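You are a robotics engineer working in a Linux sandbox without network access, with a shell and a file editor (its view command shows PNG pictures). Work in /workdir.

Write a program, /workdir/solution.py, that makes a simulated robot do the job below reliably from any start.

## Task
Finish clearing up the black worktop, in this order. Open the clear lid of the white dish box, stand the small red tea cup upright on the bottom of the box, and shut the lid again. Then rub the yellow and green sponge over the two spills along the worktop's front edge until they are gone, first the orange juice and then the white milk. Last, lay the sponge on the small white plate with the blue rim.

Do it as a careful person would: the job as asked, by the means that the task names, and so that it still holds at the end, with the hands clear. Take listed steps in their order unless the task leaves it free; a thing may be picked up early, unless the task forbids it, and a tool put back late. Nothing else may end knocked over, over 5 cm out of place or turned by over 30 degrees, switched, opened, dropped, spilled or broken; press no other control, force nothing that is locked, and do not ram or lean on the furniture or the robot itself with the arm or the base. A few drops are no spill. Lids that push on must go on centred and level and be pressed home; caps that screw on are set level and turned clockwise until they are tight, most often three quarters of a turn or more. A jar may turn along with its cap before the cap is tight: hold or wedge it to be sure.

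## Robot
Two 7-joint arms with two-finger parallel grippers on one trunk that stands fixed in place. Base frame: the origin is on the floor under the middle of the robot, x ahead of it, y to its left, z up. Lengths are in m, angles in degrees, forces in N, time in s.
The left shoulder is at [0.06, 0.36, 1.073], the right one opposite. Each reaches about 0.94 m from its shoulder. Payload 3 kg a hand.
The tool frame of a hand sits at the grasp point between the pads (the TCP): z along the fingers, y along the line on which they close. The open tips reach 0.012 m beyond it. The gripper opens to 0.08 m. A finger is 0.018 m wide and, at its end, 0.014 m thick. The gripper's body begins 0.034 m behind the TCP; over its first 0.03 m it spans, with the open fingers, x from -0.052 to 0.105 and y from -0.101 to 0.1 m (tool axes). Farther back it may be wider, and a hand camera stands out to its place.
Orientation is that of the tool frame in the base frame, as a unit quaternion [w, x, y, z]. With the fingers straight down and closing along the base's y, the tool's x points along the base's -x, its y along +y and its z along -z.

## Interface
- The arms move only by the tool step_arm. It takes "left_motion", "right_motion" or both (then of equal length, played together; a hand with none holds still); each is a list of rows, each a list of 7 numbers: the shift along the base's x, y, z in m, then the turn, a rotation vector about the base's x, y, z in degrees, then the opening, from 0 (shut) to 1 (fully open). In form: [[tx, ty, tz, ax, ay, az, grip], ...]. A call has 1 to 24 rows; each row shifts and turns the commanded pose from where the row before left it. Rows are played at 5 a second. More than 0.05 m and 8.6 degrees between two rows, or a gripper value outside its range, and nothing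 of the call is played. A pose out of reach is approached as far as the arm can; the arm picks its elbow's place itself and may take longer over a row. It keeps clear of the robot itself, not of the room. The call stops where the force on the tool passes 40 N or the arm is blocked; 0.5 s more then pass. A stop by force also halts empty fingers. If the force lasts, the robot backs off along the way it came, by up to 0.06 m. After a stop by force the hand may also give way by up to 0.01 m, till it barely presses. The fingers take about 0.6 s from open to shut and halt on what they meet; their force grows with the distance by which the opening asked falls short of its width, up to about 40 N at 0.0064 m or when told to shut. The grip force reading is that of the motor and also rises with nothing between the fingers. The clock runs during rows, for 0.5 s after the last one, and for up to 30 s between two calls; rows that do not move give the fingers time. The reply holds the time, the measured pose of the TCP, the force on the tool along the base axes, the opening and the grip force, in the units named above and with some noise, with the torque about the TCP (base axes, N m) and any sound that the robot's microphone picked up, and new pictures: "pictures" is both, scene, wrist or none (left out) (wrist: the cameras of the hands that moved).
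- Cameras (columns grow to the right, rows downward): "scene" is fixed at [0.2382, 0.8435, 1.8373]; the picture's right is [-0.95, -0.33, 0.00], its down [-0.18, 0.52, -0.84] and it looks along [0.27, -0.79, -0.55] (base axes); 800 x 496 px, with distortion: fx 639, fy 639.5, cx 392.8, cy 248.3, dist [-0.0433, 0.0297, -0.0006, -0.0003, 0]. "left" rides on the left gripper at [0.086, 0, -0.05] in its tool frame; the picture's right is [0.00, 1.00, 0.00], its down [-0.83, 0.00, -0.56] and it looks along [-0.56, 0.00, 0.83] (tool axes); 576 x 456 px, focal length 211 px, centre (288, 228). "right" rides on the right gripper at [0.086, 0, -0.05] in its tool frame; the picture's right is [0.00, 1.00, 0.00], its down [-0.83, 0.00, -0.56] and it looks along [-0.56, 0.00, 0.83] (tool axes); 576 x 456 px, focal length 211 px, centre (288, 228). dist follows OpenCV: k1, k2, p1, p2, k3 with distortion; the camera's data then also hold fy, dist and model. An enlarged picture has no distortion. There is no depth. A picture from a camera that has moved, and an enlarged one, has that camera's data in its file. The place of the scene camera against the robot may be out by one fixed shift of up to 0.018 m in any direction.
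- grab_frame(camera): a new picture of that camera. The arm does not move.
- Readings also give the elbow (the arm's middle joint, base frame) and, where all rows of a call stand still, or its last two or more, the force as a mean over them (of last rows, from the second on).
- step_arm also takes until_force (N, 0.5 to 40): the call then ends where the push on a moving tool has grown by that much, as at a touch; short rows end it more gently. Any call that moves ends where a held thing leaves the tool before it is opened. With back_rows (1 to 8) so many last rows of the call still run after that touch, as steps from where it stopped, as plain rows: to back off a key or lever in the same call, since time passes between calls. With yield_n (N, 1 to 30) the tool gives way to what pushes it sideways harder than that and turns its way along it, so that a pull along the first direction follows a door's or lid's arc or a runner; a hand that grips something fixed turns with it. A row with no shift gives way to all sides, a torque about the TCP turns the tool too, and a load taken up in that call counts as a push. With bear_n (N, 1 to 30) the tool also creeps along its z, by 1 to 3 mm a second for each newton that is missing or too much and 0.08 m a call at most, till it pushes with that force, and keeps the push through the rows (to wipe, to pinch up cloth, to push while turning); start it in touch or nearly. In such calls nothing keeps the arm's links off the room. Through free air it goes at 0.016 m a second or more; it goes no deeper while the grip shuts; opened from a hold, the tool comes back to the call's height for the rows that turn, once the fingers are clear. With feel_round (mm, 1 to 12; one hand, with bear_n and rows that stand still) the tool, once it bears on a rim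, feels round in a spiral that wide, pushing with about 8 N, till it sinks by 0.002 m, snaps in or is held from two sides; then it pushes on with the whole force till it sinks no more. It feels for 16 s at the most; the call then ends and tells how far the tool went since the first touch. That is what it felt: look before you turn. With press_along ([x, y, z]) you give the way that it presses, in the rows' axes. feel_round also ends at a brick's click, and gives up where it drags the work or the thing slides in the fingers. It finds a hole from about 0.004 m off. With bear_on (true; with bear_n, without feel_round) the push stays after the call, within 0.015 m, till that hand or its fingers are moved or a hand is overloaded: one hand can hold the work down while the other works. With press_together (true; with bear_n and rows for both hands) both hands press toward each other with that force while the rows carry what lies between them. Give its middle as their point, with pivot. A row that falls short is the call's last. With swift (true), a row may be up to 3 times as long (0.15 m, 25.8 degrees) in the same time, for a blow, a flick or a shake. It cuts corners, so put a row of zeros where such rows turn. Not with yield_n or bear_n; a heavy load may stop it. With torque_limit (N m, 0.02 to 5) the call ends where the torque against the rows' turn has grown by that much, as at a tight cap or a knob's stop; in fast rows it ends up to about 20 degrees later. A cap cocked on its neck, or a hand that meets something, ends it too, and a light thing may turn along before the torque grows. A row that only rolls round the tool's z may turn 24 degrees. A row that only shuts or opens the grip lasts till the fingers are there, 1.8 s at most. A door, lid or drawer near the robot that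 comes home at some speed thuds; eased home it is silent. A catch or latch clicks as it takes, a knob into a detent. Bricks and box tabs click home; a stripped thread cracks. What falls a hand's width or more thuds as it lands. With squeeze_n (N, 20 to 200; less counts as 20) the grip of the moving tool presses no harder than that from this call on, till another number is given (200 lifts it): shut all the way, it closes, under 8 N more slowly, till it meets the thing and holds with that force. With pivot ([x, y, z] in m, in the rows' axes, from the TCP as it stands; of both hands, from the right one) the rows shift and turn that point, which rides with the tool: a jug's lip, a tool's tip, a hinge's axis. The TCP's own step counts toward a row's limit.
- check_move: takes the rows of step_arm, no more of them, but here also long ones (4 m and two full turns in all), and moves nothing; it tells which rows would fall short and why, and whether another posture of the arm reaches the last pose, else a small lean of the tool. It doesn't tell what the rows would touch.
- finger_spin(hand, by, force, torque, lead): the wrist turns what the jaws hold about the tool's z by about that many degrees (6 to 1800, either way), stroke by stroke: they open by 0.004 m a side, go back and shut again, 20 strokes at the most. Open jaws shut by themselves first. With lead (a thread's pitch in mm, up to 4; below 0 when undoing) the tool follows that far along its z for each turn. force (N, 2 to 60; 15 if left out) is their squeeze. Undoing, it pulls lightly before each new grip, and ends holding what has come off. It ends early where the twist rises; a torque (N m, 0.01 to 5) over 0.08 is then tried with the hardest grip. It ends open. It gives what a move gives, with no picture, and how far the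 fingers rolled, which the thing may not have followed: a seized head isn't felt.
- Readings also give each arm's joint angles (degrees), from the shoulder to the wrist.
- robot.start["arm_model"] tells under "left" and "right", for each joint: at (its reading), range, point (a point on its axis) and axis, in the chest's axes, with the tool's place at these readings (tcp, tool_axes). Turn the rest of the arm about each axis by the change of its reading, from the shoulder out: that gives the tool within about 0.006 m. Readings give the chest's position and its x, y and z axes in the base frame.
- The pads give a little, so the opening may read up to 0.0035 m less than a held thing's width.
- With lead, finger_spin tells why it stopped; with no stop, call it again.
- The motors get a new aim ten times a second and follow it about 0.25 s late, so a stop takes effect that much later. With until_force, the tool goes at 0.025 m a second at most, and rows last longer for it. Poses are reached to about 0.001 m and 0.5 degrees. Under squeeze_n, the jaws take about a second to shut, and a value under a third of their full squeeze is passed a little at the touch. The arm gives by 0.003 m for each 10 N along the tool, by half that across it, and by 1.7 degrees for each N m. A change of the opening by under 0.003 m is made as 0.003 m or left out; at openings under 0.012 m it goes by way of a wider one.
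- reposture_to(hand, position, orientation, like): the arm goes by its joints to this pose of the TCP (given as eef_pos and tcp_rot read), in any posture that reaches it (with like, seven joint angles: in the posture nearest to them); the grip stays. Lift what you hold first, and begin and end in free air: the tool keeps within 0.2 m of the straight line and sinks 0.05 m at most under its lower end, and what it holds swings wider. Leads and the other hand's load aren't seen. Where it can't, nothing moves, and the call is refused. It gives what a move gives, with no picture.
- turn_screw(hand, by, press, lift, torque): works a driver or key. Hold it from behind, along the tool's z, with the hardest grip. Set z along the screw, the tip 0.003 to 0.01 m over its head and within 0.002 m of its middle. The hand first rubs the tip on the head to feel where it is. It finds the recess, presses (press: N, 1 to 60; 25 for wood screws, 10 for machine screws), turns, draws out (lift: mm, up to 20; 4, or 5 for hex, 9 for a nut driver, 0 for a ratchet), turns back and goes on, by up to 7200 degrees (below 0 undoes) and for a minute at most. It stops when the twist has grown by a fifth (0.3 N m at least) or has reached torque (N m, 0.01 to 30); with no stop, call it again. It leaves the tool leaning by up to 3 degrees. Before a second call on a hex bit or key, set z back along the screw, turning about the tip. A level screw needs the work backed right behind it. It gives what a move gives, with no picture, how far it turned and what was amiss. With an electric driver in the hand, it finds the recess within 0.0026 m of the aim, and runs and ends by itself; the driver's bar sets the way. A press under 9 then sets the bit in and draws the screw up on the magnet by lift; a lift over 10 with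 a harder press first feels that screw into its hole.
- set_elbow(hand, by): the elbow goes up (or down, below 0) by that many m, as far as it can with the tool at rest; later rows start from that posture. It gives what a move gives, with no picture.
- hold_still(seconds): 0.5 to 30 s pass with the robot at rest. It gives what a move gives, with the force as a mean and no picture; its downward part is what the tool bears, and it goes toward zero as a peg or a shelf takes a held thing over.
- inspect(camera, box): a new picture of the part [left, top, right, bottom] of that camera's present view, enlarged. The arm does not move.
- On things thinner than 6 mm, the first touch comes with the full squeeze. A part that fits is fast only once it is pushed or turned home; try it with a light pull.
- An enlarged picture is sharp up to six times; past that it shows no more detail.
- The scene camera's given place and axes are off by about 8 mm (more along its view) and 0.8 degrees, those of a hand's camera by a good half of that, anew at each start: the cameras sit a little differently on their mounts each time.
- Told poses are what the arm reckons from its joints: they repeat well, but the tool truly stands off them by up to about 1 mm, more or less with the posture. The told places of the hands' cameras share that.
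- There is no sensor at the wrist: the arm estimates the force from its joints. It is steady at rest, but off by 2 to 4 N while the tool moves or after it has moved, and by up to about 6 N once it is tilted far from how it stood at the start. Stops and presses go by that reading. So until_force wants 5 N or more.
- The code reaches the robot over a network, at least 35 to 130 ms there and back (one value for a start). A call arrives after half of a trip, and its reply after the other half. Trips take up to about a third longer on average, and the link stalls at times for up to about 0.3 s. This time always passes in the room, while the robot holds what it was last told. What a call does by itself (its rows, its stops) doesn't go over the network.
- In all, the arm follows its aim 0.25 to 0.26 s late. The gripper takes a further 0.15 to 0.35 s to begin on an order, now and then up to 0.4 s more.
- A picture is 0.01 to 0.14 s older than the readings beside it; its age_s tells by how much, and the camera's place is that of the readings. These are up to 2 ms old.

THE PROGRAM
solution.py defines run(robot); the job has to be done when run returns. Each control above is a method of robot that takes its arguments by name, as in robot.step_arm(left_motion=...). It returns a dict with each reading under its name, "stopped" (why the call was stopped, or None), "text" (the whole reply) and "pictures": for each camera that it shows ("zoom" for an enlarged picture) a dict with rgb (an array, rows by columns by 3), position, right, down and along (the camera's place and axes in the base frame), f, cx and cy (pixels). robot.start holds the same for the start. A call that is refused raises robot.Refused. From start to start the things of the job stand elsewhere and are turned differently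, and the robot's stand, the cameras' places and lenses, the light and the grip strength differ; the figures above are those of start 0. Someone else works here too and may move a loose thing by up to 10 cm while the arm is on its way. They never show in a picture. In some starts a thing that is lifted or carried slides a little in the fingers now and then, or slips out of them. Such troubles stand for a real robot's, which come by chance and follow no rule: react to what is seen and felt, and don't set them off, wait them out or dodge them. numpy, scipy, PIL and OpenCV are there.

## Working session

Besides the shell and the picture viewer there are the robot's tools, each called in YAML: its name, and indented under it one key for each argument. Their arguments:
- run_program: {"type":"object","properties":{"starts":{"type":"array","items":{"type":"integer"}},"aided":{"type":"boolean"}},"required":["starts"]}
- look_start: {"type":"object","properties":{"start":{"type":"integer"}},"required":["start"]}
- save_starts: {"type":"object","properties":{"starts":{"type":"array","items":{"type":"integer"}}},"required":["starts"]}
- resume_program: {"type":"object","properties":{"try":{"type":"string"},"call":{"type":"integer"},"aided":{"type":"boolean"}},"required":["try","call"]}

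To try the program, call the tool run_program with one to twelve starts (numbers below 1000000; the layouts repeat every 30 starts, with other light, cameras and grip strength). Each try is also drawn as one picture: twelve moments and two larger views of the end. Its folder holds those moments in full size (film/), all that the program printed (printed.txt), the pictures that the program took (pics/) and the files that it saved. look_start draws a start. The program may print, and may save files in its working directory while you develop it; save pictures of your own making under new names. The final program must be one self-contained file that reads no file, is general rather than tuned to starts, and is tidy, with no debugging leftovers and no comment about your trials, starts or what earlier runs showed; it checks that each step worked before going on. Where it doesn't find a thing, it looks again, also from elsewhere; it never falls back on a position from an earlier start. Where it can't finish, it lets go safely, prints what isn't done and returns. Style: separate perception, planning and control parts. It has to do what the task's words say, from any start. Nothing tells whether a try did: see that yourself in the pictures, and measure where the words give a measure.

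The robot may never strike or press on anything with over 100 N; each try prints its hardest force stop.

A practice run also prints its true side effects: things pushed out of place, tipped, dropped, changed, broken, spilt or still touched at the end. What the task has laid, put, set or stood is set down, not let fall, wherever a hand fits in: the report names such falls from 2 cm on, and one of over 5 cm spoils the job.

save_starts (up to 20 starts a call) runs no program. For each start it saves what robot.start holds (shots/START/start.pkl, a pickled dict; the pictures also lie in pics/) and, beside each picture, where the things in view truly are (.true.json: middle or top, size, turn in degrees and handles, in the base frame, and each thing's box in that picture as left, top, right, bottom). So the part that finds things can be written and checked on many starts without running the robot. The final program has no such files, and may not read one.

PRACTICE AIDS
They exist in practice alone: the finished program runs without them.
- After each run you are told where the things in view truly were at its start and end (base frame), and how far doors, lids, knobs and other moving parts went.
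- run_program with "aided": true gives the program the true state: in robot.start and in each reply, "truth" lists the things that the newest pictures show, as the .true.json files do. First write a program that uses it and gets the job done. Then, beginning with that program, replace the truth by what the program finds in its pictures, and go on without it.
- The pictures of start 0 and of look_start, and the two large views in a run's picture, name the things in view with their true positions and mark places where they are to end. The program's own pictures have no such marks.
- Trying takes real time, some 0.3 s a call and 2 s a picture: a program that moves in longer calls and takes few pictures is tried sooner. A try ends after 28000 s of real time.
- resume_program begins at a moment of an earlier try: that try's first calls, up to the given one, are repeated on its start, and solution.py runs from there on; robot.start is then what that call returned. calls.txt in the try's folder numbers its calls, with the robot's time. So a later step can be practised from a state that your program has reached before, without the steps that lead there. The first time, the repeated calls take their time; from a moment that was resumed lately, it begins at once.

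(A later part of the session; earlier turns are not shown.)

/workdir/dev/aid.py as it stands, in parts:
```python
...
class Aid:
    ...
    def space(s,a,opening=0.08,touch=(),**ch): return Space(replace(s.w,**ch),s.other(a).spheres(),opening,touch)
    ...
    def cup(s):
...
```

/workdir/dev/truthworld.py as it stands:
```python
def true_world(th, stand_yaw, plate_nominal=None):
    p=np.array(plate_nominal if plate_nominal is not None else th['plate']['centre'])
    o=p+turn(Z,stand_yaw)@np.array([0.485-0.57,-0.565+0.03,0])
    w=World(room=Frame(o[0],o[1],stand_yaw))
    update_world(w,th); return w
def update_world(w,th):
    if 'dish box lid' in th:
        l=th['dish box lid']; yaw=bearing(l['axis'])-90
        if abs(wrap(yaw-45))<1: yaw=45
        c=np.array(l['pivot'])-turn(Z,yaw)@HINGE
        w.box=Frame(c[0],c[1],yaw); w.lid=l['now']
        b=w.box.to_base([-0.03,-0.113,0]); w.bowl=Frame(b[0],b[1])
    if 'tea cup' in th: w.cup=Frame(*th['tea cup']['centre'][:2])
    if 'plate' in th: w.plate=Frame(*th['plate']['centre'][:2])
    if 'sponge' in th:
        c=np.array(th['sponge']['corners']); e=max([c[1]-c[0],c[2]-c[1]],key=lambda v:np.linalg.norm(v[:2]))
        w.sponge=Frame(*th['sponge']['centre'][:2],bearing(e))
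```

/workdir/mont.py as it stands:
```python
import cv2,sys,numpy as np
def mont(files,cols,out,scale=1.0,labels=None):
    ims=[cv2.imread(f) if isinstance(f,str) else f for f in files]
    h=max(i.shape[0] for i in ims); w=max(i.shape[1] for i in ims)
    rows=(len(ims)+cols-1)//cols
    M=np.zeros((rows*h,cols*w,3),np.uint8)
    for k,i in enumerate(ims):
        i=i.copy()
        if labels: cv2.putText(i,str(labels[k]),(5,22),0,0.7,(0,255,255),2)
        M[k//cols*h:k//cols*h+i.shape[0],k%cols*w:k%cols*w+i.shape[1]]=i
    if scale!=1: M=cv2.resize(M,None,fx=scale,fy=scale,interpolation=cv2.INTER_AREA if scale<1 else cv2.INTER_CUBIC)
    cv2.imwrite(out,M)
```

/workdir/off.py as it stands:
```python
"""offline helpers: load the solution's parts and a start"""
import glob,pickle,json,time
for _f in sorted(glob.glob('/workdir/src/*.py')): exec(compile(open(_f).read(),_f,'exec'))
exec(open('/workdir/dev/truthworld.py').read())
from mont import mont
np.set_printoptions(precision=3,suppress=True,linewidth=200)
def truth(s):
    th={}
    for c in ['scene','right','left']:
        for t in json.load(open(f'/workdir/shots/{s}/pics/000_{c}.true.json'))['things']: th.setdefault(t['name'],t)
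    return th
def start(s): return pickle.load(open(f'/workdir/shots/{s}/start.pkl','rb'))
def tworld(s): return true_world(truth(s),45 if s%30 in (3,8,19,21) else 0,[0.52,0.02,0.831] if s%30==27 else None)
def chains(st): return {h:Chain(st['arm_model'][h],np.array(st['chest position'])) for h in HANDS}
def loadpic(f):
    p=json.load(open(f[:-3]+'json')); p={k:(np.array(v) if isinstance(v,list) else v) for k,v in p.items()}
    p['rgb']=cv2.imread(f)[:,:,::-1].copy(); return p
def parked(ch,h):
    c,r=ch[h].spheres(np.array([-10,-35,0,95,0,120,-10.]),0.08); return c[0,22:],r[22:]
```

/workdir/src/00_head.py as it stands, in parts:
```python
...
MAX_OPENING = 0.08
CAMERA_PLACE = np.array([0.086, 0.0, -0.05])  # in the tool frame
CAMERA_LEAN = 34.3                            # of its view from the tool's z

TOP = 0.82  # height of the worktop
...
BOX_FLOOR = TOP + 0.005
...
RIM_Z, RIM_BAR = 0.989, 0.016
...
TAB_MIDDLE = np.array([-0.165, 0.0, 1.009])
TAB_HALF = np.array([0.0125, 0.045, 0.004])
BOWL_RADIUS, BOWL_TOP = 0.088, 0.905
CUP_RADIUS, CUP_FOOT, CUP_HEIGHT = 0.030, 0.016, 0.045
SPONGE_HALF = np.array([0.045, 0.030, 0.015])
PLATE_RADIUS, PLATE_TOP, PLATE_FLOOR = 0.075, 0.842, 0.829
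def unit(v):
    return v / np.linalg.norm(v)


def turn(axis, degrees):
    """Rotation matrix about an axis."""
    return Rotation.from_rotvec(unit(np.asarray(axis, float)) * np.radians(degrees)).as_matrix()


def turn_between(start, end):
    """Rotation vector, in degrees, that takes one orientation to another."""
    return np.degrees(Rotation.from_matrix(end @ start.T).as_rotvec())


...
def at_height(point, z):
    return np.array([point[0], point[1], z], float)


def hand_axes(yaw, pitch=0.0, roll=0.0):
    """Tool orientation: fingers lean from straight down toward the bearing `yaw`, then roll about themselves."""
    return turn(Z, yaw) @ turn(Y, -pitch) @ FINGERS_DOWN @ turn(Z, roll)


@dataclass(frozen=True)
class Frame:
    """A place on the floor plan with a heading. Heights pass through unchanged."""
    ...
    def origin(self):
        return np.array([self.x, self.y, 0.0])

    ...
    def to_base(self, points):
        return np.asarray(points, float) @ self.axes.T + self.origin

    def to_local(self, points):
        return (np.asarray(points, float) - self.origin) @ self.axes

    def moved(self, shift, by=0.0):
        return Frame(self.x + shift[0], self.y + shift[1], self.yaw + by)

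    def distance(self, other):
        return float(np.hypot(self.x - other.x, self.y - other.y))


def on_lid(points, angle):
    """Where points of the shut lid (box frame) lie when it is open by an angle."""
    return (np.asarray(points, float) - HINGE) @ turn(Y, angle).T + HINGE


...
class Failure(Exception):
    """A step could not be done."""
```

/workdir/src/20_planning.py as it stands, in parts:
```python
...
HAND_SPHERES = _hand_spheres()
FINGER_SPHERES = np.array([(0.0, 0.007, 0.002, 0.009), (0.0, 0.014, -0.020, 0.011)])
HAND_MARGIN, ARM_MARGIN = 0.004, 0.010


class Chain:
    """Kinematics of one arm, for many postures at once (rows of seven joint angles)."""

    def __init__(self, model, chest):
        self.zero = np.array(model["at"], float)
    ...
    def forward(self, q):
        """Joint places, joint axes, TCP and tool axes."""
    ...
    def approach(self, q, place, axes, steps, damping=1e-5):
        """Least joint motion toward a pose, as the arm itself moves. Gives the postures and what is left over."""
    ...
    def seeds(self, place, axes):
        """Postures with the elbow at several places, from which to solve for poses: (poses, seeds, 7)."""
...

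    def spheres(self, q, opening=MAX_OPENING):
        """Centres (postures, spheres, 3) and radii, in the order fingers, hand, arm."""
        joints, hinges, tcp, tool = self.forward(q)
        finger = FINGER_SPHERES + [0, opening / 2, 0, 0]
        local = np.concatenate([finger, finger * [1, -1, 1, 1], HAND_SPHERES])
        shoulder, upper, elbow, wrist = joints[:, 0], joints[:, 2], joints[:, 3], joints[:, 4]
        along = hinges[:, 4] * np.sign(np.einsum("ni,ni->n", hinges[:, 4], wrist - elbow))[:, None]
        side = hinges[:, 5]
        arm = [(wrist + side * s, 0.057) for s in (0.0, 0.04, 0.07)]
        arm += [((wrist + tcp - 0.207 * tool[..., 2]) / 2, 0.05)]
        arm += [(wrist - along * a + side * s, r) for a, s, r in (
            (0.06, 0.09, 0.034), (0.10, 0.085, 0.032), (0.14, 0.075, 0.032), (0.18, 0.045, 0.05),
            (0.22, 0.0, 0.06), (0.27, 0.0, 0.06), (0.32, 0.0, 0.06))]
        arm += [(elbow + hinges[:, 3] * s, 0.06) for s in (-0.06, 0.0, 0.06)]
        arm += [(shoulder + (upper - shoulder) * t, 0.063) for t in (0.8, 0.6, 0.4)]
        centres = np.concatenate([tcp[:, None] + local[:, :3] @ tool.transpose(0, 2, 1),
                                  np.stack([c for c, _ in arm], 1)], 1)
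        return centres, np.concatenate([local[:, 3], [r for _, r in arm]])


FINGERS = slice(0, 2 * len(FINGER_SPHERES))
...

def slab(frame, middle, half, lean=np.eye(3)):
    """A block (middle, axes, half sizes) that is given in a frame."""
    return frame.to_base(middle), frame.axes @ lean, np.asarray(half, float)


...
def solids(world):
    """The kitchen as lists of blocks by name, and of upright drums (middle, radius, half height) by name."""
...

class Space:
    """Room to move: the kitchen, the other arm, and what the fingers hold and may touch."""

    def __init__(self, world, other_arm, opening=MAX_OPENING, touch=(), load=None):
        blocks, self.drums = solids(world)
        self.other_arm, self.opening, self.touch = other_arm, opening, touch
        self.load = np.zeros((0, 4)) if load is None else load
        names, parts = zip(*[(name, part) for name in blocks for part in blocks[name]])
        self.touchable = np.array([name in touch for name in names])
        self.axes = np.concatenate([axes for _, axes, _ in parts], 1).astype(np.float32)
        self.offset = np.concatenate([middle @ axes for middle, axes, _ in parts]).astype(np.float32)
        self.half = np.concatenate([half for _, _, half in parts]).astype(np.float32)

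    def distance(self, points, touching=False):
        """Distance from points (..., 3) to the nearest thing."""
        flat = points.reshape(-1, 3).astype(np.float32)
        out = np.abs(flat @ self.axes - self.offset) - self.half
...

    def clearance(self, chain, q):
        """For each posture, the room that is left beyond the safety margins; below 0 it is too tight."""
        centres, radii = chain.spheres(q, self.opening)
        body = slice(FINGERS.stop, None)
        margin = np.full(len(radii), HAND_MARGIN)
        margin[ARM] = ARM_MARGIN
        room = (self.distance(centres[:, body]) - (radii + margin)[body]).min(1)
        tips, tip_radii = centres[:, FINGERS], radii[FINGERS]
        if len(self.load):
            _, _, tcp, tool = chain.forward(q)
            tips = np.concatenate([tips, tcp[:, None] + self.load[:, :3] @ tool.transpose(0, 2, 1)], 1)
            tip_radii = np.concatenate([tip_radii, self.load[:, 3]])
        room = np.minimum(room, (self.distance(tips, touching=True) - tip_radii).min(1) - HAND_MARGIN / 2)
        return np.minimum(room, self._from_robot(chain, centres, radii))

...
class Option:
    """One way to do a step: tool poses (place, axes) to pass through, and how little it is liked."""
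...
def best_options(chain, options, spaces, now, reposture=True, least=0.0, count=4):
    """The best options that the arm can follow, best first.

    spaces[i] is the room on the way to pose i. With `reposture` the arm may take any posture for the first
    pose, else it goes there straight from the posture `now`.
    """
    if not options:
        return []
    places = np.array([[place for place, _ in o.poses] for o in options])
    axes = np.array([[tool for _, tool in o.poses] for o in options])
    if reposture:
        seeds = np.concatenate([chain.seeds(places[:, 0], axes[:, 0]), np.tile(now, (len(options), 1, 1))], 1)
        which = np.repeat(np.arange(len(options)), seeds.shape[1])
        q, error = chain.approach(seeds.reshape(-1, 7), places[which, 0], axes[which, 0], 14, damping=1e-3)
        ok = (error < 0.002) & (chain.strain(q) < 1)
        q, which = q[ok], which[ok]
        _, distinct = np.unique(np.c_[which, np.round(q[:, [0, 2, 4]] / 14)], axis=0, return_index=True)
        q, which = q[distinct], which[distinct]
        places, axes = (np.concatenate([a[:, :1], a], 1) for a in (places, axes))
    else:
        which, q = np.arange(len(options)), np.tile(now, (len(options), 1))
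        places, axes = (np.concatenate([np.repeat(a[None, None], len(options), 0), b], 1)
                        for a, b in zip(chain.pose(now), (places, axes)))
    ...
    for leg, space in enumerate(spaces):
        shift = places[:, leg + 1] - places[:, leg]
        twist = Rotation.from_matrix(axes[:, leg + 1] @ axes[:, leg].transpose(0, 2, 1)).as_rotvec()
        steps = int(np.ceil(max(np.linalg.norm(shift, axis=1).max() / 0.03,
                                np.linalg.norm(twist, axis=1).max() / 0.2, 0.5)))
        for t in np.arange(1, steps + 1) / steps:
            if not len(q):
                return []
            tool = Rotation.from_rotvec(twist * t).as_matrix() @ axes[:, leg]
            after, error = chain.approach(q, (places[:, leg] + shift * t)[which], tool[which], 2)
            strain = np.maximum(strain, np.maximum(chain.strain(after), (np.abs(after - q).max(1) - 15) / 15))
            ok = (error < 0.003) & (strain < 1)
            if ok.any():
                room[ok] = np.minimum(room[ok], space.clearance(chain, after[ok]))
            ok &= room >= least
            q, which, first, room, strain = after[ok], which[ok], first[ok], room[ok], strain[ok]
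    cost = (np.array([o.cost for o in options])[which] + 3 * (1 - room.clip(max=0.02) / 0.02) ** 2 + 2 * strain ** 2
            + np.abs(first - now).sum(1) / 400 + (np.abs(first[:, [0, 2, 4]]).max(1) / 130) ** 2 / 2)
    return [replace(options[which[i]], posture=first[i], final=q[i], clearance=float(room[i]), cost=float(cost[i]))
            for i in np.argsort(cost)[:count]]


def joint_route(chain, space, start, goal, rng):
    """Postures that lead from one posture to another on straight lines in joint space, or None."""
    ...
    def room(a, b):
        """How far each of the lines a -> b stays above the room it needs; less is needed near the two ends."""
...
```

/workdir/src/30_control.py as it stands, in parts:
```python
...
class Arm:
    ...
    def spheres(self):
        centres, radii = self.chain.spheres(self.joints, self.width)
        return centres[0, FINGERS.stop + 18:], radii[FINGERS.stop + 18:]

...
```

View /workdir/v/a.png

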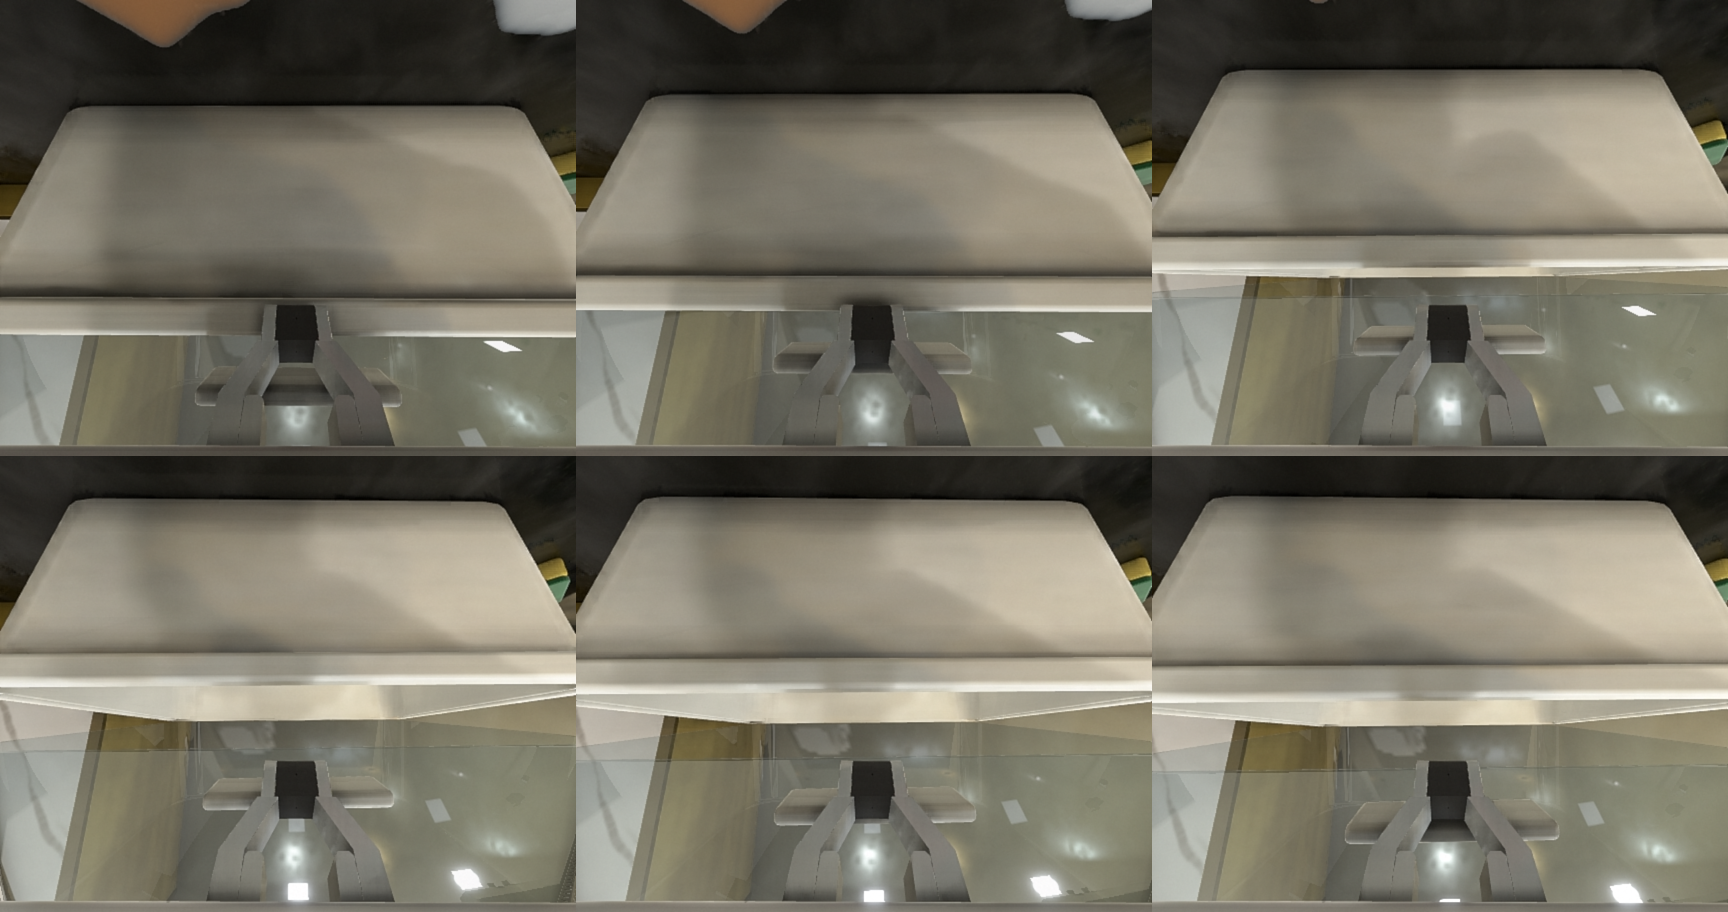

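```bash
cd /workdir && python3 - <<'E'
s=open('src/00_head.py').read()
s=s.replace("CAMERA_LEAN = 34.3  ","CAMERA_LEAN = 34.2  ")
open('src/00_head.py','w').write(s)

s=open('src/20_planning.py').read()
old=s[s.index('    def spheres(self, q, opening=MAX_OPENING):'):s.index('def slab(')]
new='''    def spheres(self, q):
        """Centres (postures, spheres, 3) and radii that cover the arm, from the wrist to the shoulder."""
        joints, hinges, tcp, tool = self.forward(q)
        shoulder, upper, elbow, wrist = joints[:, 0], joints[:, 2], joints[:, 3], joints[:, 4]
        along = hinges[:, 4] * np.sign(np.einsum("ni,ni->n", hinges[:, 4], wrist - elbow))[:, None]
        side = hinges[:, 5]
        arm = [(wrist + side * s, 0.057) for s in (0.0, 0.04, 0.07)]
        arm += [((wrist + tcp - 0.207 * tool[..., 2]) / 2, 0.05)]
        arm += [(wrist - along * a + side * s, r) for a, s, r in (
            (0.06, 0.09, 0.034), (0.10, 0.085, 0.032), (0.14, 0.075, 0.032), (0.18, 0.045, 0.05),
            (0.22, 0.0, 0.06), (0.27, 0.0, 0.06), (0.32, 0.0, 0.06))]
        arm += [(elbow + hinges[:, 3] * s, 0.06) for s in (-0.06, 0.0, 0.06)]
        arm += [(shoulder + (upper - shoulder) * t, 0.063) for t in (0.8, 0.6, 0.4)]
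        return np.stack([c for c, _ in arm], 1), np.array([r for _, r in arm])

    def body(self, q):
        """The same for the hand and the arm together."""
        _, _, tcp, tool = self.forward(q)
        return tuple(np.concatenate(parts, axis) for parts, axis in
                     zip(zip(carried(HAND_SPHERES[18:], tcp, tool), self.spheres(q)), (1, 0)))


'''
s=s.replace(old,new)
s=s.replace('''HAND_MARGIN, ARM_MARGIN = 0.004, 0.010
''','''HAND_MARGIN, ARM_MARGIN = 0.004, 0.010


def carried(spheres, tcp, tool):
    """Centres (poses, spheres, 3) and radii of spheres that ride on the tool."""
    return tcp[:, None] + spheres[:, :3] @ tool.transpose(0, 2, 1), spheres[:, 3]
''')
old=s[s.index('class Space:'):s.index('        names, parts = zip(')]
new='''class Space:
    """Room to move: the kitchen, the other arm, and what the fingers hold and may touch."""

    def __init__(self, world, other_arm, opening=MAX_OPENING, touch=(), load=NO_LOAD):
        blocks, self.drums = solids(world)
        self.other_arm, self.touch = other_arm, touch
        finger = FINGER_SPHERES + [0, opening / 2, 0, 0]
        self.tips = np.concatenate([finger, finger * [1, -1, 1, 1], load])
'''
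s=s.replace(old,new)
s=s.replace("HAND_MARGIN, ARM_MARGIN = 0.004, 0.010\n","NO_LOAD = np.zeros((0, 4))\nHAND_MARGIN, ARM_MARGIN = 0.004, 0.010\n",1)
old=s[s.index('    def clearance(self, chain, q):'):s.index('@dataclass\nclass Option')]
new='''    def in_sight(self, eye, target, width=0.02):
        line = target + np.linspace(0.06, np.linalg.norm(eye - target), 20)[:, None] * unit(eye - target)
        return self.distance(line).min() > width

    def hand_room(self, tcp, tool):
        """For each tool pose, the room that the hand has beyond its safety margin; below 0 it is too tight."""
        (body, body_radii), (tips, tip_radii) = carried(HAND_SPHERES, tcp, tool), carried(self.tips, tcp, tool)
        return np.minimum((self.distance(body) - body_radii).min(1) - HAND_MARGIN,
                          (self.distance(tips, touching=True) - tip_radii).min(1) - HAND_MARGIN / 2)

    def arm_room(self, chain, q):
        """The same for the arm at each posture, against the kitchen and the robot itself."""
        def gap(a, a_radii, b, b_radii):
            squares = (a ** 2).sum(2)[..., None] + (b ** 2).sum(-1)[..., None, :] - 2 * a @ np.swapaxes(b, -1, -2)
            return (np.sqrt(squares.clip(0)) - a_radii[:, None] - b_radii).min((1, 2))

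        centres, radii = chain.body(q)
        first = len(HAND_SPHERES) - 18
        arm, near, gripper = slice(first, None), slice(0, first + 4), slice(0, first - 4)
        forearm, upper_arm = slice(first + 4, first + 11), slice(-3, None)
        column = chain.shoulder + np.array([0.03, -0.05, -0.13, -0.21, -0.29])[:, None] * Z
        return np.min([(self.distance(centres[:, arm]) - radii[arm]).min(1) - ARM_MARGIN,
                       gap(centres, radii, *self.other_arm) - 0.035,
                       gap(centres[:, near], radii[near], column, np.array([0.115, 0.1, 0.075, 0.075, 0.1])),
                       gap(centres[:, near], radii[near], centres[:, upper_arm], radii[upper_arm]),
                       gap(centres[:, gripper], radii[gripper], centres[:, forearm], radii[forearm])], 0)

    def clearance(self, chain, q):
        return np.minimum(self.hand_room(*chain.forward(q)[2:]), self.arm_room(chain, q))


'''
s=s.replace(old,new)
old=s[s.index('    places = np.array([[place for place, _ in o.poses]'):s.index('    if reposture:')]
new='''    places = np.array([[place for place, _ in o.poses] for o in options])
    axes = np.array([[tool for _, tool in o.poses] for o in options])
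    roomy = np.min([space.hand_room(places[:, i], axes[:, i]) for i, space in enumerate(spaces)], 0) >= least
    if not roomy.any():
        return []
    options, places, axes = list(itertools.compress(options, roomy)), places[roomy], axes[roomy]
'''
s=s.replace(old,new)
old=s[s.index('            tool = Rotation.from_rotvec(twist * t)'):s.index('            ok &= room >= least')]
new='''            place, tool = places[:, leg] + shift * t, Rotation.from_rotvec(twist * t).as_matrix() @ axes[:, leg]
            after, error = chain.approach(q, place[which], tool[which], 2)
            strain = np.maximum(strain, np.maximum(chain.strain(after), (np.abs(after - q).max(1) - 15) / 15))
            ok = (error < 0.003) & (strain < 1)
            if ok.any():
                left, index = np.unique(which[ok], return_inverse=True)
                room[ok] = np.min([room[ok], space.hand_room(place[left], tool[left])[index],
                                   space.arm_room(chain, after[ok])], 0)
'''
s=s.replace(old,new)
open('src/20_planning.py','w').write(s)

s=open('src/30_control.py').read()
s=s.replace('''        centres, radii = self.chain.spheres(self.joints, self.width)
        return centres[0, FINGERS.stop + 18:], radii[FINGERS.stop + 18:]''','''        centres, radii = self.chain.body(self.joints)
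        return centres[0], radii''')
open('src/30_control.py','w').write(s)
s=open('off.py').read()
s=s.replace("c,r=ch[h].spheres(np.array([-10,-35,0,95,0,120,-10.]),0.08); return c[0,22:],r[22:]","c,r=ch[h].body(np.array([-10,-35,0,95,0,120,-10.])); return c[0],r")
open('off.py','w').write(s)
E
cat > t4.py <<'E'
from off import *
now=np.array([-10,-35,0,95,0,120,-10.])
s=13
w=tworld(s); st=start(s); ch=chains(st); c=ch['right']; oth=parked(ch,'left')
print(c.low,c.high)
K=lambda x,y,z=0: w.room.to_base([x-0.485,y+0.565,z])
sp=Space(replace(w,cup=None,sponge=None),oth,0.04,('worktop',))
for yaw,pitch in itertools.product((-30,0,30),(6,14)):
  for x in (0.53,0.56):
    R=hand_axes(yaw,pitch); P=K(x,-0.42,0.84)
    q=c.seeds(P[None],R[None])[0]; q,e=c.approach(q,P,np.repeat(R[None],len(q),0),20,1e-3)
    ok=e<0.002; q=q[ok]; i=np.argsort(c.strain(q))[:2]
    print(yaw,pitch,x,[(q[k].round(),c.strain(q)[k].round(2),sp.arm_room(c,q)[k].round(3)) for k in i],sp.hand_room(P[None],R[None]))
E
python3 t4.py
```

```text
[-164.  -99. -164.    6. -164.  -33. -209.] [164.  99. 164. 174. 164. 179. 119.]
-30 6 0.53 [(array([-124.,   11.,  110.,  169.,  -54.,   14.,   68.]), np.float64(0.9), np.float64(0.029)), (array([ 27.,  -6., -37., 171., -37.,  10.,  56.]), np.float64(1.18), np.float64(0.034))] [0.038]
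-30 6 0.56 [(array([-111.,    5.,  102.,  166.,  -37.,   12.,   57.]), np.float64(0.51), np.float64(0.061)), (array([ 36.,  -2., -42., 167., -24.,  10.,  47.]), np.float64(0.66), np.float64(0.064))] [0.008]
-30 14 0.53 [(array([ 11.,  -3., -26., 168., -78.,   5.,  92.]), np.float64(0.77), np.float64(0.021)), (array([-24.,  -3.,   9., 169., -76.,   3.,  91.]), np.float64(0.82), np.float64(0.019))] [0.047]
-30 14 0.56 [(array([-62.,   0.,  49., 165., -69.,   5.,  86.]), np.float64(0.34), np.float64(0.045)), (array([-15.,   0.,   2., 165., -69.,   4.,  85.]), np.float64(0.34), np.float64(0.045))] [0.024]
0 6 0.53 [(array([ 131.,    8., -121.,  171.,   41.,    9.,  -30.]), np.float64(1.17), np.float64(0.062)), (array([-135.,    8.,  122.,  172.,  -39.,    9.,   25.]), np.float64(1.2), np.float64(0.03))] [0.05]
0 6 0.56 [(array([ 112.,    4., -106.,  168.,   26.,    9.,  -20.]), np.float64(0.7), np.float64(0.061)), (array([-115.,    4.,  106.,  168.,  -24.,    8.,   15.]), np.float64(0.71), np.float64(0.066))] [0.028]
0 14 0.53 [] [0.047]
0 14 0.56 [(array([ -7.,   2.,  20., 167.,  60.,  -4., -48.]), np.float64(0.61), np.float64(0.045)), (array([ 18.,   0., -24., 172., -15.,  -6.,   9.]), np.float64(1.25), np.float64(0.053))] [0.044]
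30 6 0.53 [(array([ 120.,   11., -109.,  169.,   55.,   15.,  -72.]), np.float64(0.87), np.float64(0.058)), (array([-31.,  -6.,  37., 171.,  37.,  10., -60.]), np.float64(1.15), np.float64(0.062))] [0.044]
30 6 0.56 [(array([ 107.,    5., -101.,  166.,   38.,   12.,  -61.]), np.float64(0.48), np.float64(0.049)), (array([-39.,  -2.,  42., 167.,  25.,  10., -51.]), np.float64(0.64), np.float64(0.061))] [0.014]
30 14 0.53 [(array([-16.,  -3.,  26., 168.,  76.,   6., -95.]), np.float64(0.8), np.float64(0.045)), (array([ 18.,  -3.,  -8., 169.,  74.,   4., -93.]), np.float64(0.86), np.float64(0.048))] [0.047]
30 14 0.56 [(array([-32.,  -0.,  41., 165.,  67.,   6., -88.]), np.float64(0.35), np.float64(0.029)), (array([ 10.,  -0.,  -1., 165.,  67.,   5., -88.]), np.float64(0.35), np.float64(0.029))] [0.028]
```

```bash
cd /workdir && cat > src/25_motions.py <<'E'

# ======================================================================================
# Planning: the tool paths of the single steps
# ======================================================================================

PARKED = np.array([-10.0, -35.0, 0.0, 95.0, 0.0, 120.0, -10.0])
LID_OPEN = 76.0
CUP_GRIP = 0.031                   # height of the TCP over the foot of the cup
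SPONGE_GRIP = 0.021                # and over the underside of the sponge
SPONGE_SQUEEZED, DRAG_OPENING = 0.036, 0.024
CARRY_Z, SKIM_Z = RIM_Z + 0.06, TOP + 0.10
SPONGE_WIPES = np.array([0.038, 0.023])  # half sizes of the patch that the sponge is sure to wipe

# The two shut fingertips, as points in the tool frame; their front edges are rounded.
FINGERTIPS = np.array([(sx * x, sy * 0.013, z) for sx in (-1, 1) for sy in (-1, 1) for x, z in
                       [(0.006, 0.0105), (0.008, 0.0095)] + [(0.0087, z) for z in np.arange(0.008, -0.03, -0.001)]])
TAB_EDGE = TAB_MIDDLE[0] - TAB_HALF[0]
SPONGE_OUTLINE = np.array([(x, y, 0.0) for x in np.linspace(-0.037, 0.037, 7) for y in (-0.022, 0.0, 0.022)
                           if y or abs(x) > 0.03])


def raised(pose, by):
    return pose[0] + by * Z, pose[1]


def withdrawn(pose, by):
    """The pose drawn back along the fingers."""
    return pose[0] - by * pose[1][:, 2], pose[1]


def camera_pose(eye, yaw, tilt):
    """Tool pose that puts the hand's camera at `eye`, looking `tilt` degrees up from straight down toward `yaw`."""
    axes = hand_axes(yaw, tilt - CAMERA_LEAN)
    return eye - axes @ CAMERA_PLACE, axes


def look_options(target, yaw, distance, space, beyond=8.0, avoid=()):
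    """Poses from which the camera sees a place, a little above the middle of its picture."""
    options = []
    for scale, tilt, swing in itertools.product((0.8, 1.0, 1.25, 1.6), (4, 16, 28, 42), np.arange(-75, 76, 25)):
        eye = target - distance * scale * hand_axes(yaw + swing, tilt)[:, 2]
        if space.in_sight(eye, target) and all(np.linalg.norm(eye - other) > distance / 2 for other in avoid):
            cost = 2 * abs(np.log(scale)) + abs(tilt - 16) / 30 + abs(swing) / 100
            options.append(Option([camera_pose(eye, yaw + swing, tilt + beyond)], cost))
    return options


def survey_options(box, facing, avoid=()):
    """Poses from which the camera sees the box, the whole swing of its lid and the worktop before it."""
    options = []
    for back, z, swing in itertools.product((0.39, 0.35, 0.44), (1.33, 1.28, 1.38), (0, -15, 15, -30, 30)):
        eye = at_height(box.origin - back * turn(Z, facing + swing)[:, 0], z)
        if all(np.linalg.norm(eye - other) > 0.08 for other in avoid):
            options.append(Option([camera_pose(eye, facing + swing, 50.0)],
                                  8 * abs(back - 0.39) + 8 * abs(z - 1.33) + abs(swing) / 30))
    return options


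def tab_pose(box, angle, axes, side, depth, gap=0.0):
    """Tool pose in which the shut fingertips lie `depth` behind the tab's edge, under it (side -1) or on it (+1)."""
    tips = FINGERTIPS @ (turn(Y, -angle) @ box.axes.T @ axes).T
    x = TAB_EDGE + depth - tips[:, 0].max()
    engaged = tips[tips[:, 0] + x >= TAB_EDGE + min(0.001, depth - 0.006)]
    z = TAB_MIDDLE[2] + side * (TAB_HALF[2] + gap) - side * (side * engaged[:, 2]).min()
    return box.to_base(on_lid([x, 0.0, z], angle)), axes


def lid_stages(start, end):
    """(lid angle, depth behind the tab's edge, gap to the tab) from coming up to the tab until leaving it."""
    shallow, deep = 0.009, 0.019
    stages = [(start, deep, 0.012)]
    if start < 7 < end:  # beside the rim there is room for the very tips only; they go deeper without load
        stages = [(start, shallow, 0.012), (start, shallow, 0), (8, shallow, 0), (8, shallow, 0.013), (8, deep, 0.011)]
        start = 8
    stages += [(angle, deep, 0) for angle in np.linspace(start, end, int(np.ceil(abs(end - start) / 6)) + 1)]
    return stages + [(end, deep, 0.012)]


def lid_poses(box, start, end, style):
    """Tool poses that swing the lid: clear of the tab, through the stages, and clear of it again."""
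    shut, wide = np.array(style)
    poses = []
    for angle, depth, gap in lid_stages(start, end):
        yaw, pitch = shut + (wide - shut) * angle / 80
        poses.append(tab_pose(box, angle, hand_axes(box.yaw + yaw, pitch), 1 if end < start else -1, depth, gap))
    return [withdrawn(poses[0], 0.06)] + poses + [withdrawn(poses[-1], 0.06)]


def lid_options(box, start, end):
    """Ways to swing the lid; a style is the hand's (yaw, pitch) with the lid shut and with it wide open."""
    styles = itertools.product(itertools.product((-16, -8, 0, 8, 16), (42, 50, 60, 70)),
                               itertools.product((-25, 0, 25), (56, 64, 74)))
    return [Option(lid_poses(box, start, end, (shut, wide)),
                   abs(shut[0]) / 40 + abs(wide[0]) / 60 + max(0, 55 - shut[1]) / 25, (shut, wide))
            for shut, wide in styles]


def held_spheres(points, radius, pitch):
    """Spheres in the tool frame for a held thing, from its points about the TCP as it stood when it was taken."""
    return np.c_[np.asarray(points) @ hand_axes(0, pitch), np.full(len(points), radius)]


def cup_load(pitch):
    ring = [(0.018 * np.cos(a), 0.018 * np.sin(a), 0.003) for a in np.arange(8) * np.pi / 4]
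    return np.concatenate([held_spheres(ring, 0.012, pitch), held_spheres([-0.015 * Z], CUP_FOOT, pitch)])


def sponge_load(pitch):
    return held_spheres(SPONGE_OUTLINE - (SPONGE_GRIP - 0.008) * Z, 0.008, pitch)


def pick_poses(grip):
    """Over a thing, round it, and lifted again."""
    over = withdrawn(raised(grip, 0.04), 0.04)
    return [over, raised(grip, 0.03), grip, raised(grip, 0.03), over]


def cup_pick_options(cup, facing):
    return [Option(pick_poses((at_height(cup.origin, TOP + CUP_GRIP), hand_axes(facing + yaw, pitch))),
                   pitch / 30, (yaw, pitch))
            for yaw, pitch in itertools.product(np.arange(-60, 61, 15), (8, 15, 22, 30))]


def cup_place_options(box, bowl, pitch):
    """Poses over a free spot of the box's bottom, down on it, and up again."""
    options = []
    for x, y in itertools.product(np.arange(-0.04, 0.07, 0.02), np.arange(-0.12, 0.13, 0.02)):
        spot = box.to_base([x, y, BOX_FLOOR + CUP_GRIP])
        if not bowl or bowl.distance(Frame(*spot[:2])) > BOWL_RADIUS + CUP_RADIUS + 0.03:
            for yaw in np.arange(-90, 91, 15):
                down = spot, hand_axes(box.yaw + yaw, pitch)
                options.append(Option([(at_height(spot, CARRY_Z), down[1]), down], 2 * np.hypot(x, y), (x, y, yaw)))
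    return options


def sponge_pick_options(sponge):
    grip = at_height(sponge.origin, TOP + SPONGE_GRIP)
    return [Option(pick_poses((grip, hand_axes(sponge.yaw + flip, pitch))), abs(pitch - 14) / 15, (sponge, pitch))
            for flip, pitch in itertools.product((0, 180), (10, 14, 18))]


def sponge_room(space, sponges):
    """How far each of some places of the sponge is from the things round it."""
    outlines = np.array([sponge.to_base(SPONGE_OUTLINE + (TOP + 0.012) * Z) for sponge in sponges])
    return space.distance(outlines, touching=True).min(1) - 0.008


def slide_goals(sponge, room, space, wet):
    """Places to which the sponge can be slid in a straight line and where it can then be turned freely."""
    least = min(sponge_room(space, [sponge])[0] - 0.002, 0.004)
    goals = []
    for shift in itertools.product(np.arange(-0.21, 0.11, 0.015), np.arange(-0.12, 0.121, 0.008)):
        way = [sponge.moved(room.axes[:2, :2] @ shift * t) for t in (0.25, 0.5, 0.75, 1.0)]
        if room.to_local(way[-1].origin)[0] < 0.07 or sponge_room(space, way).min() < least:
            continue
        if len(wet) and min(np.linalg.norm(wet[:, :2] - at.origin[:2], axis=1).min() for at in way) < 0.06:
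            continue
        turned = [way[-1].moved((0, 0), by) for by in np.arange(-90, 91, 15)]
        free = sponge_room(space, turned) > 0.004
        goals += [turned[i] for i in range(len(turned)) if free[min(i, 6):max(i, 6) + 1].all()]
    return goals


def slide_options(sponge, goal, facing):
    """Poses that press two fingertips on the sponge, slide it to a goal, turn it there and let it go."""
    def pressing(at, yaw, pitch, roll):
        axes = hand_axes(yaw, pitch, roll)
        tips = FINGERTIPS @ axes.T
        lowest = tips[tips[:, 2] < tips[:, 2].min() + 0.003].mean(0)
        return at_height(at.origin, TOP + 2 * SPONGE_HALF[2] - 0.004) - lowest, axes

    options, by = [], goal.yaw - sponge.yaw
    for yaw, pitch, roll in itertools.product(facing + np.arange(-90, 91, 15), (10, 20, 30, 40, 50), (0, 180)):
        first, last = pressing(sponge, yaw, pitch, roll), pressing(goal, yaw + by, pitch, roll)
        options.append(Option([withdrawn(raised(first, 0.04), 0.04), raised(first, 0.02), first,
                               pressing(goal, yaw, pitch, roll), last, raised(last, 0.06)], pitch / 40, goal))
    return options


def wipe_options(spill, room, space, pitch):
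    """Strokes along the worktop's edge that cover a spill. Each begins on the plate's side and leads away from it."""
    local = room.to_local(spill)[:, :2]
    low, high = local.min(0), local.max(0)
    ys = np.arange(low[1] - 0.012, high[1] + 0.012, 0.002)
    options = []
    for yaw, inset in itertools.product((0, -15, 15, -30, 30, -45, 45), (0.024, 0.034)):
        axes = hand_axes(room.yaw + yaw, pitch)
        first, last = max(low[0] + inset, 0.03), max(high[0] - inset, 0.03)
        strokes, swept = [], []
        for x in np.linspace(first, last, 3) if last > first + 0.006 else [(first + last) / 2] * 3:
            for x in x - np.arange(0, 0.03, 0.004):
                places = room.to_base(np.c_[np.full(len(ys), x), ys, np.full(len(ys), TOP + SPONGE_GRIP)])
                runs, count = ndimage.label(space.hand_room(places, np.tile(axes, (len(ys), 1, 1))) > 0.001)
                if count:
                    swept.append(places[runs == 1 + np.bincount(runs)[1:].argmax()])
                    strokes.append(swept[-1][[-1, 0]])
                    break
        if len(strokes) < 3:
            continue
        offsets = (spill[:, None] - np.concatenate(swept)[::2]) @ turn(Z, room.yaw + yaw)[:, :2]
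        missed = 1 - (np.abs(offsets) < SPONGE_WIPES).all(2).any(1).mean()
        points = []
        for begin, end in strokes:
            corner = begin + unit(end - begin + 1e-9) * min(0.012, np.linalg.norm(end - begin))
            points += [corner, begin, end, begin, corner]
        poses = [(point, axes) for point in points[1:]]
        options.append(Option([raised(poses[0], 0.06)] + poses + [raised(poses[-1], 0.06)],
                              25 * missed + abs(yaw) / 40 + 40 * (inset - 0.024), (yaw, missed)))
    return options


def sponge_place_options(plate, facing, pitch):
    options = []
    for yaw in np.arange(-75, 76, 15):
        down = at_height(plate.origin, PLATE_FLOOR + SPONGE_GRIP), hand_axes(facing + yaw, pitch)
        options.append(Option([withdrawn(raised(down, 0.05), 0.03), raised(down, 0.03), down], abs(yaw) / 60, yaw))
    return options


def carry_routes(start, goal, room):
    """Lists of three poses that lead from a pose toward a goal: straight, or along the worktop's front strip."""
    height = max(min(start[0][2], goal[0][2]), SKIM_Z)
    lifted = at_height(start[0], max(start[0][2], SKIM_Z)), start[1]
    routes = [[start] * 3]
    for lane in (0.06, 0.03):
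        enter, leave = (room.to_base([lane, room.to_local(pose[0])[1], height]) for pose in (start, goal))
        routes.append([lifted, (enter, start[1]), (leave, goal[1])])
        routes.append([lifted, (enter, goal[1]), (leave, goal[1])])
        routes.append([lifted, (enter, start[1]), (at_height(enter, max(goal[0][2], height)), start[1])])
    return routes

E
cat > src/30_control.py <<'E'

# ======================================================================================
# Control
# ======================================================================================

MAX_ROWS = 24


class Arm:
    """One arm: its readings, its camera, and the moves that it makes."""

    def __init__(self, robot, name, readings):
        self.robot, self.name, self.readings = robot, name, readings
        self.chain = Chain(robot.start["arm_model"][name], np.array(robot.start["chest position"]))
        self.camera = Camera(robot.start["pictures"][name], self.width)
        self.grip = self.width / MAX_OPENING
        self.aim = self.pose
        self.holds, self.grip_pitch = None, 0.0
        self.rng = np.random.default_rng(0)

    def _read(self, key):
        return np.array(self.readings[f"{self.name}_{key}"], float)

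    @property
    def pose(self):
        return self._read("eef_pos"), Rotation.from_quat(np.roll(self._read("tcp_rot"), -1)).as_matrix()

    @property
    def joints(self):
        return self._read("joint angles")

    @property
    def force(self):
        return self._read("force")

    @property
    def width(self):
        return min(float(self._read("gripper_width")), MAX_OPENING)

    @property
    def squeeze(self):
        return float(self._read("gripper_force"))

    def spheres(self):
        centres, radii = self.chain.body(self.joints)
        return centres[0], radii

    def view(self):
        return self.camera.view(self.robot.grab_frame(camera=self.name)["pictures"][self.name], self.width)

    def wait(self, seconds):
        self._note(self.robot.hold_still(seconds=seconds))

    def _note(self, reply):
        self.readings.update(reply)
        if reply["stopped"]:
            self.aim = self.pose
        return reply["stopped"]

    def _play(self, rows, **options):
        for first in range(0, len(rows), MAX_ROWS):
            motion = {f"{self.name}_motion": rows[first:first + MAX_ROWS]}
            stopped = self._note(self.robot.step_arm(**motion, **options))
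            if stopped:
                return stopped
        return None

    def move(self, poses, step=0.035, **options):
        """Go through tool poses on straight lines. Gives the reason why it stopped early, or None."""
        rows = []
        for place, axes in poses:
            shift, twist = place - self.aim[0], turn_between(self.aim[1], axes)
            count = int(np.ceil(max(np.linalg.norm(shift) / step, np.linalg.norm(twist) / min(8.0, 400 * step))))
            if count:
                rows += [[*map(float, shift / count), *map(float, twist / count), self.grip]] * count
            self.aim = place, axes
        return self._play(rows, **options)

    def go(self, poses, step=0.035):
        """A move that has to arrive."""
        stopped = self.move(poses, step)
        if stopped or np.linalg.norm(self.pose[0] - poses[-1][0]) > 0.008:
            self.aim = self.pose
            raise Failure(f"the {self.name} hand did not arrive: {stopped or 'it fell short'}")

    def touch_down(self, pose, spare=0.015):
        """Lower the hand to a pose, or a little past it, until it bears on something. Gives the height gained on it."""
        self.go([raised(pose, spare)], 0.02)
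        self.move([raised(pose, -spare)], 0.004, until_force=5)
        return self.pose[0][2] - pose[0][2]

    def set_fingers(self, width, **options):
        self.grip = float(np.clip(width / MAX_OPENING, 0, 1))
        self._play([[0.0] * 6 + [self.grip]] * 2, **options)

    def take_posture(self, goal, space):
        """Go by the joints to a posture, round whatever is in the way."""
        for _ in range(3):
            route = joint_route(self.chain, space, self.joints, goal, self.rng)
            if route is None:
                continue
            try:
                for via in route:
                    start = self.joints
                    count = int(np.ceil(np.abs(via - start).max() / 50 + 1e-6))
                    for t in np.arange(1, count + 1) / count:
                        self._reposture(start + (via - start) * t)
                return
            except self.robot.Refused:
                continue
        raise Failure(f"the {self.name} arm found no free way")

    def _reposture(self, posture):
        place, axes = self.chain.pose(posture)
        stopped = self._note(self.robot.reposture_to(
            hand=self.name, position=place.tolist(), like=posture.tolist(),
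            orientation=np.roll(Rotation.from_matrix(axes).as_quat(), 1).tolist()))
        self.aim = place, axes
        if stopped:
            self.aim = self.pose
            raise Failure(f"the {self.name} arm was stopped: {stopped}")

E
```

```text
(no output)
```

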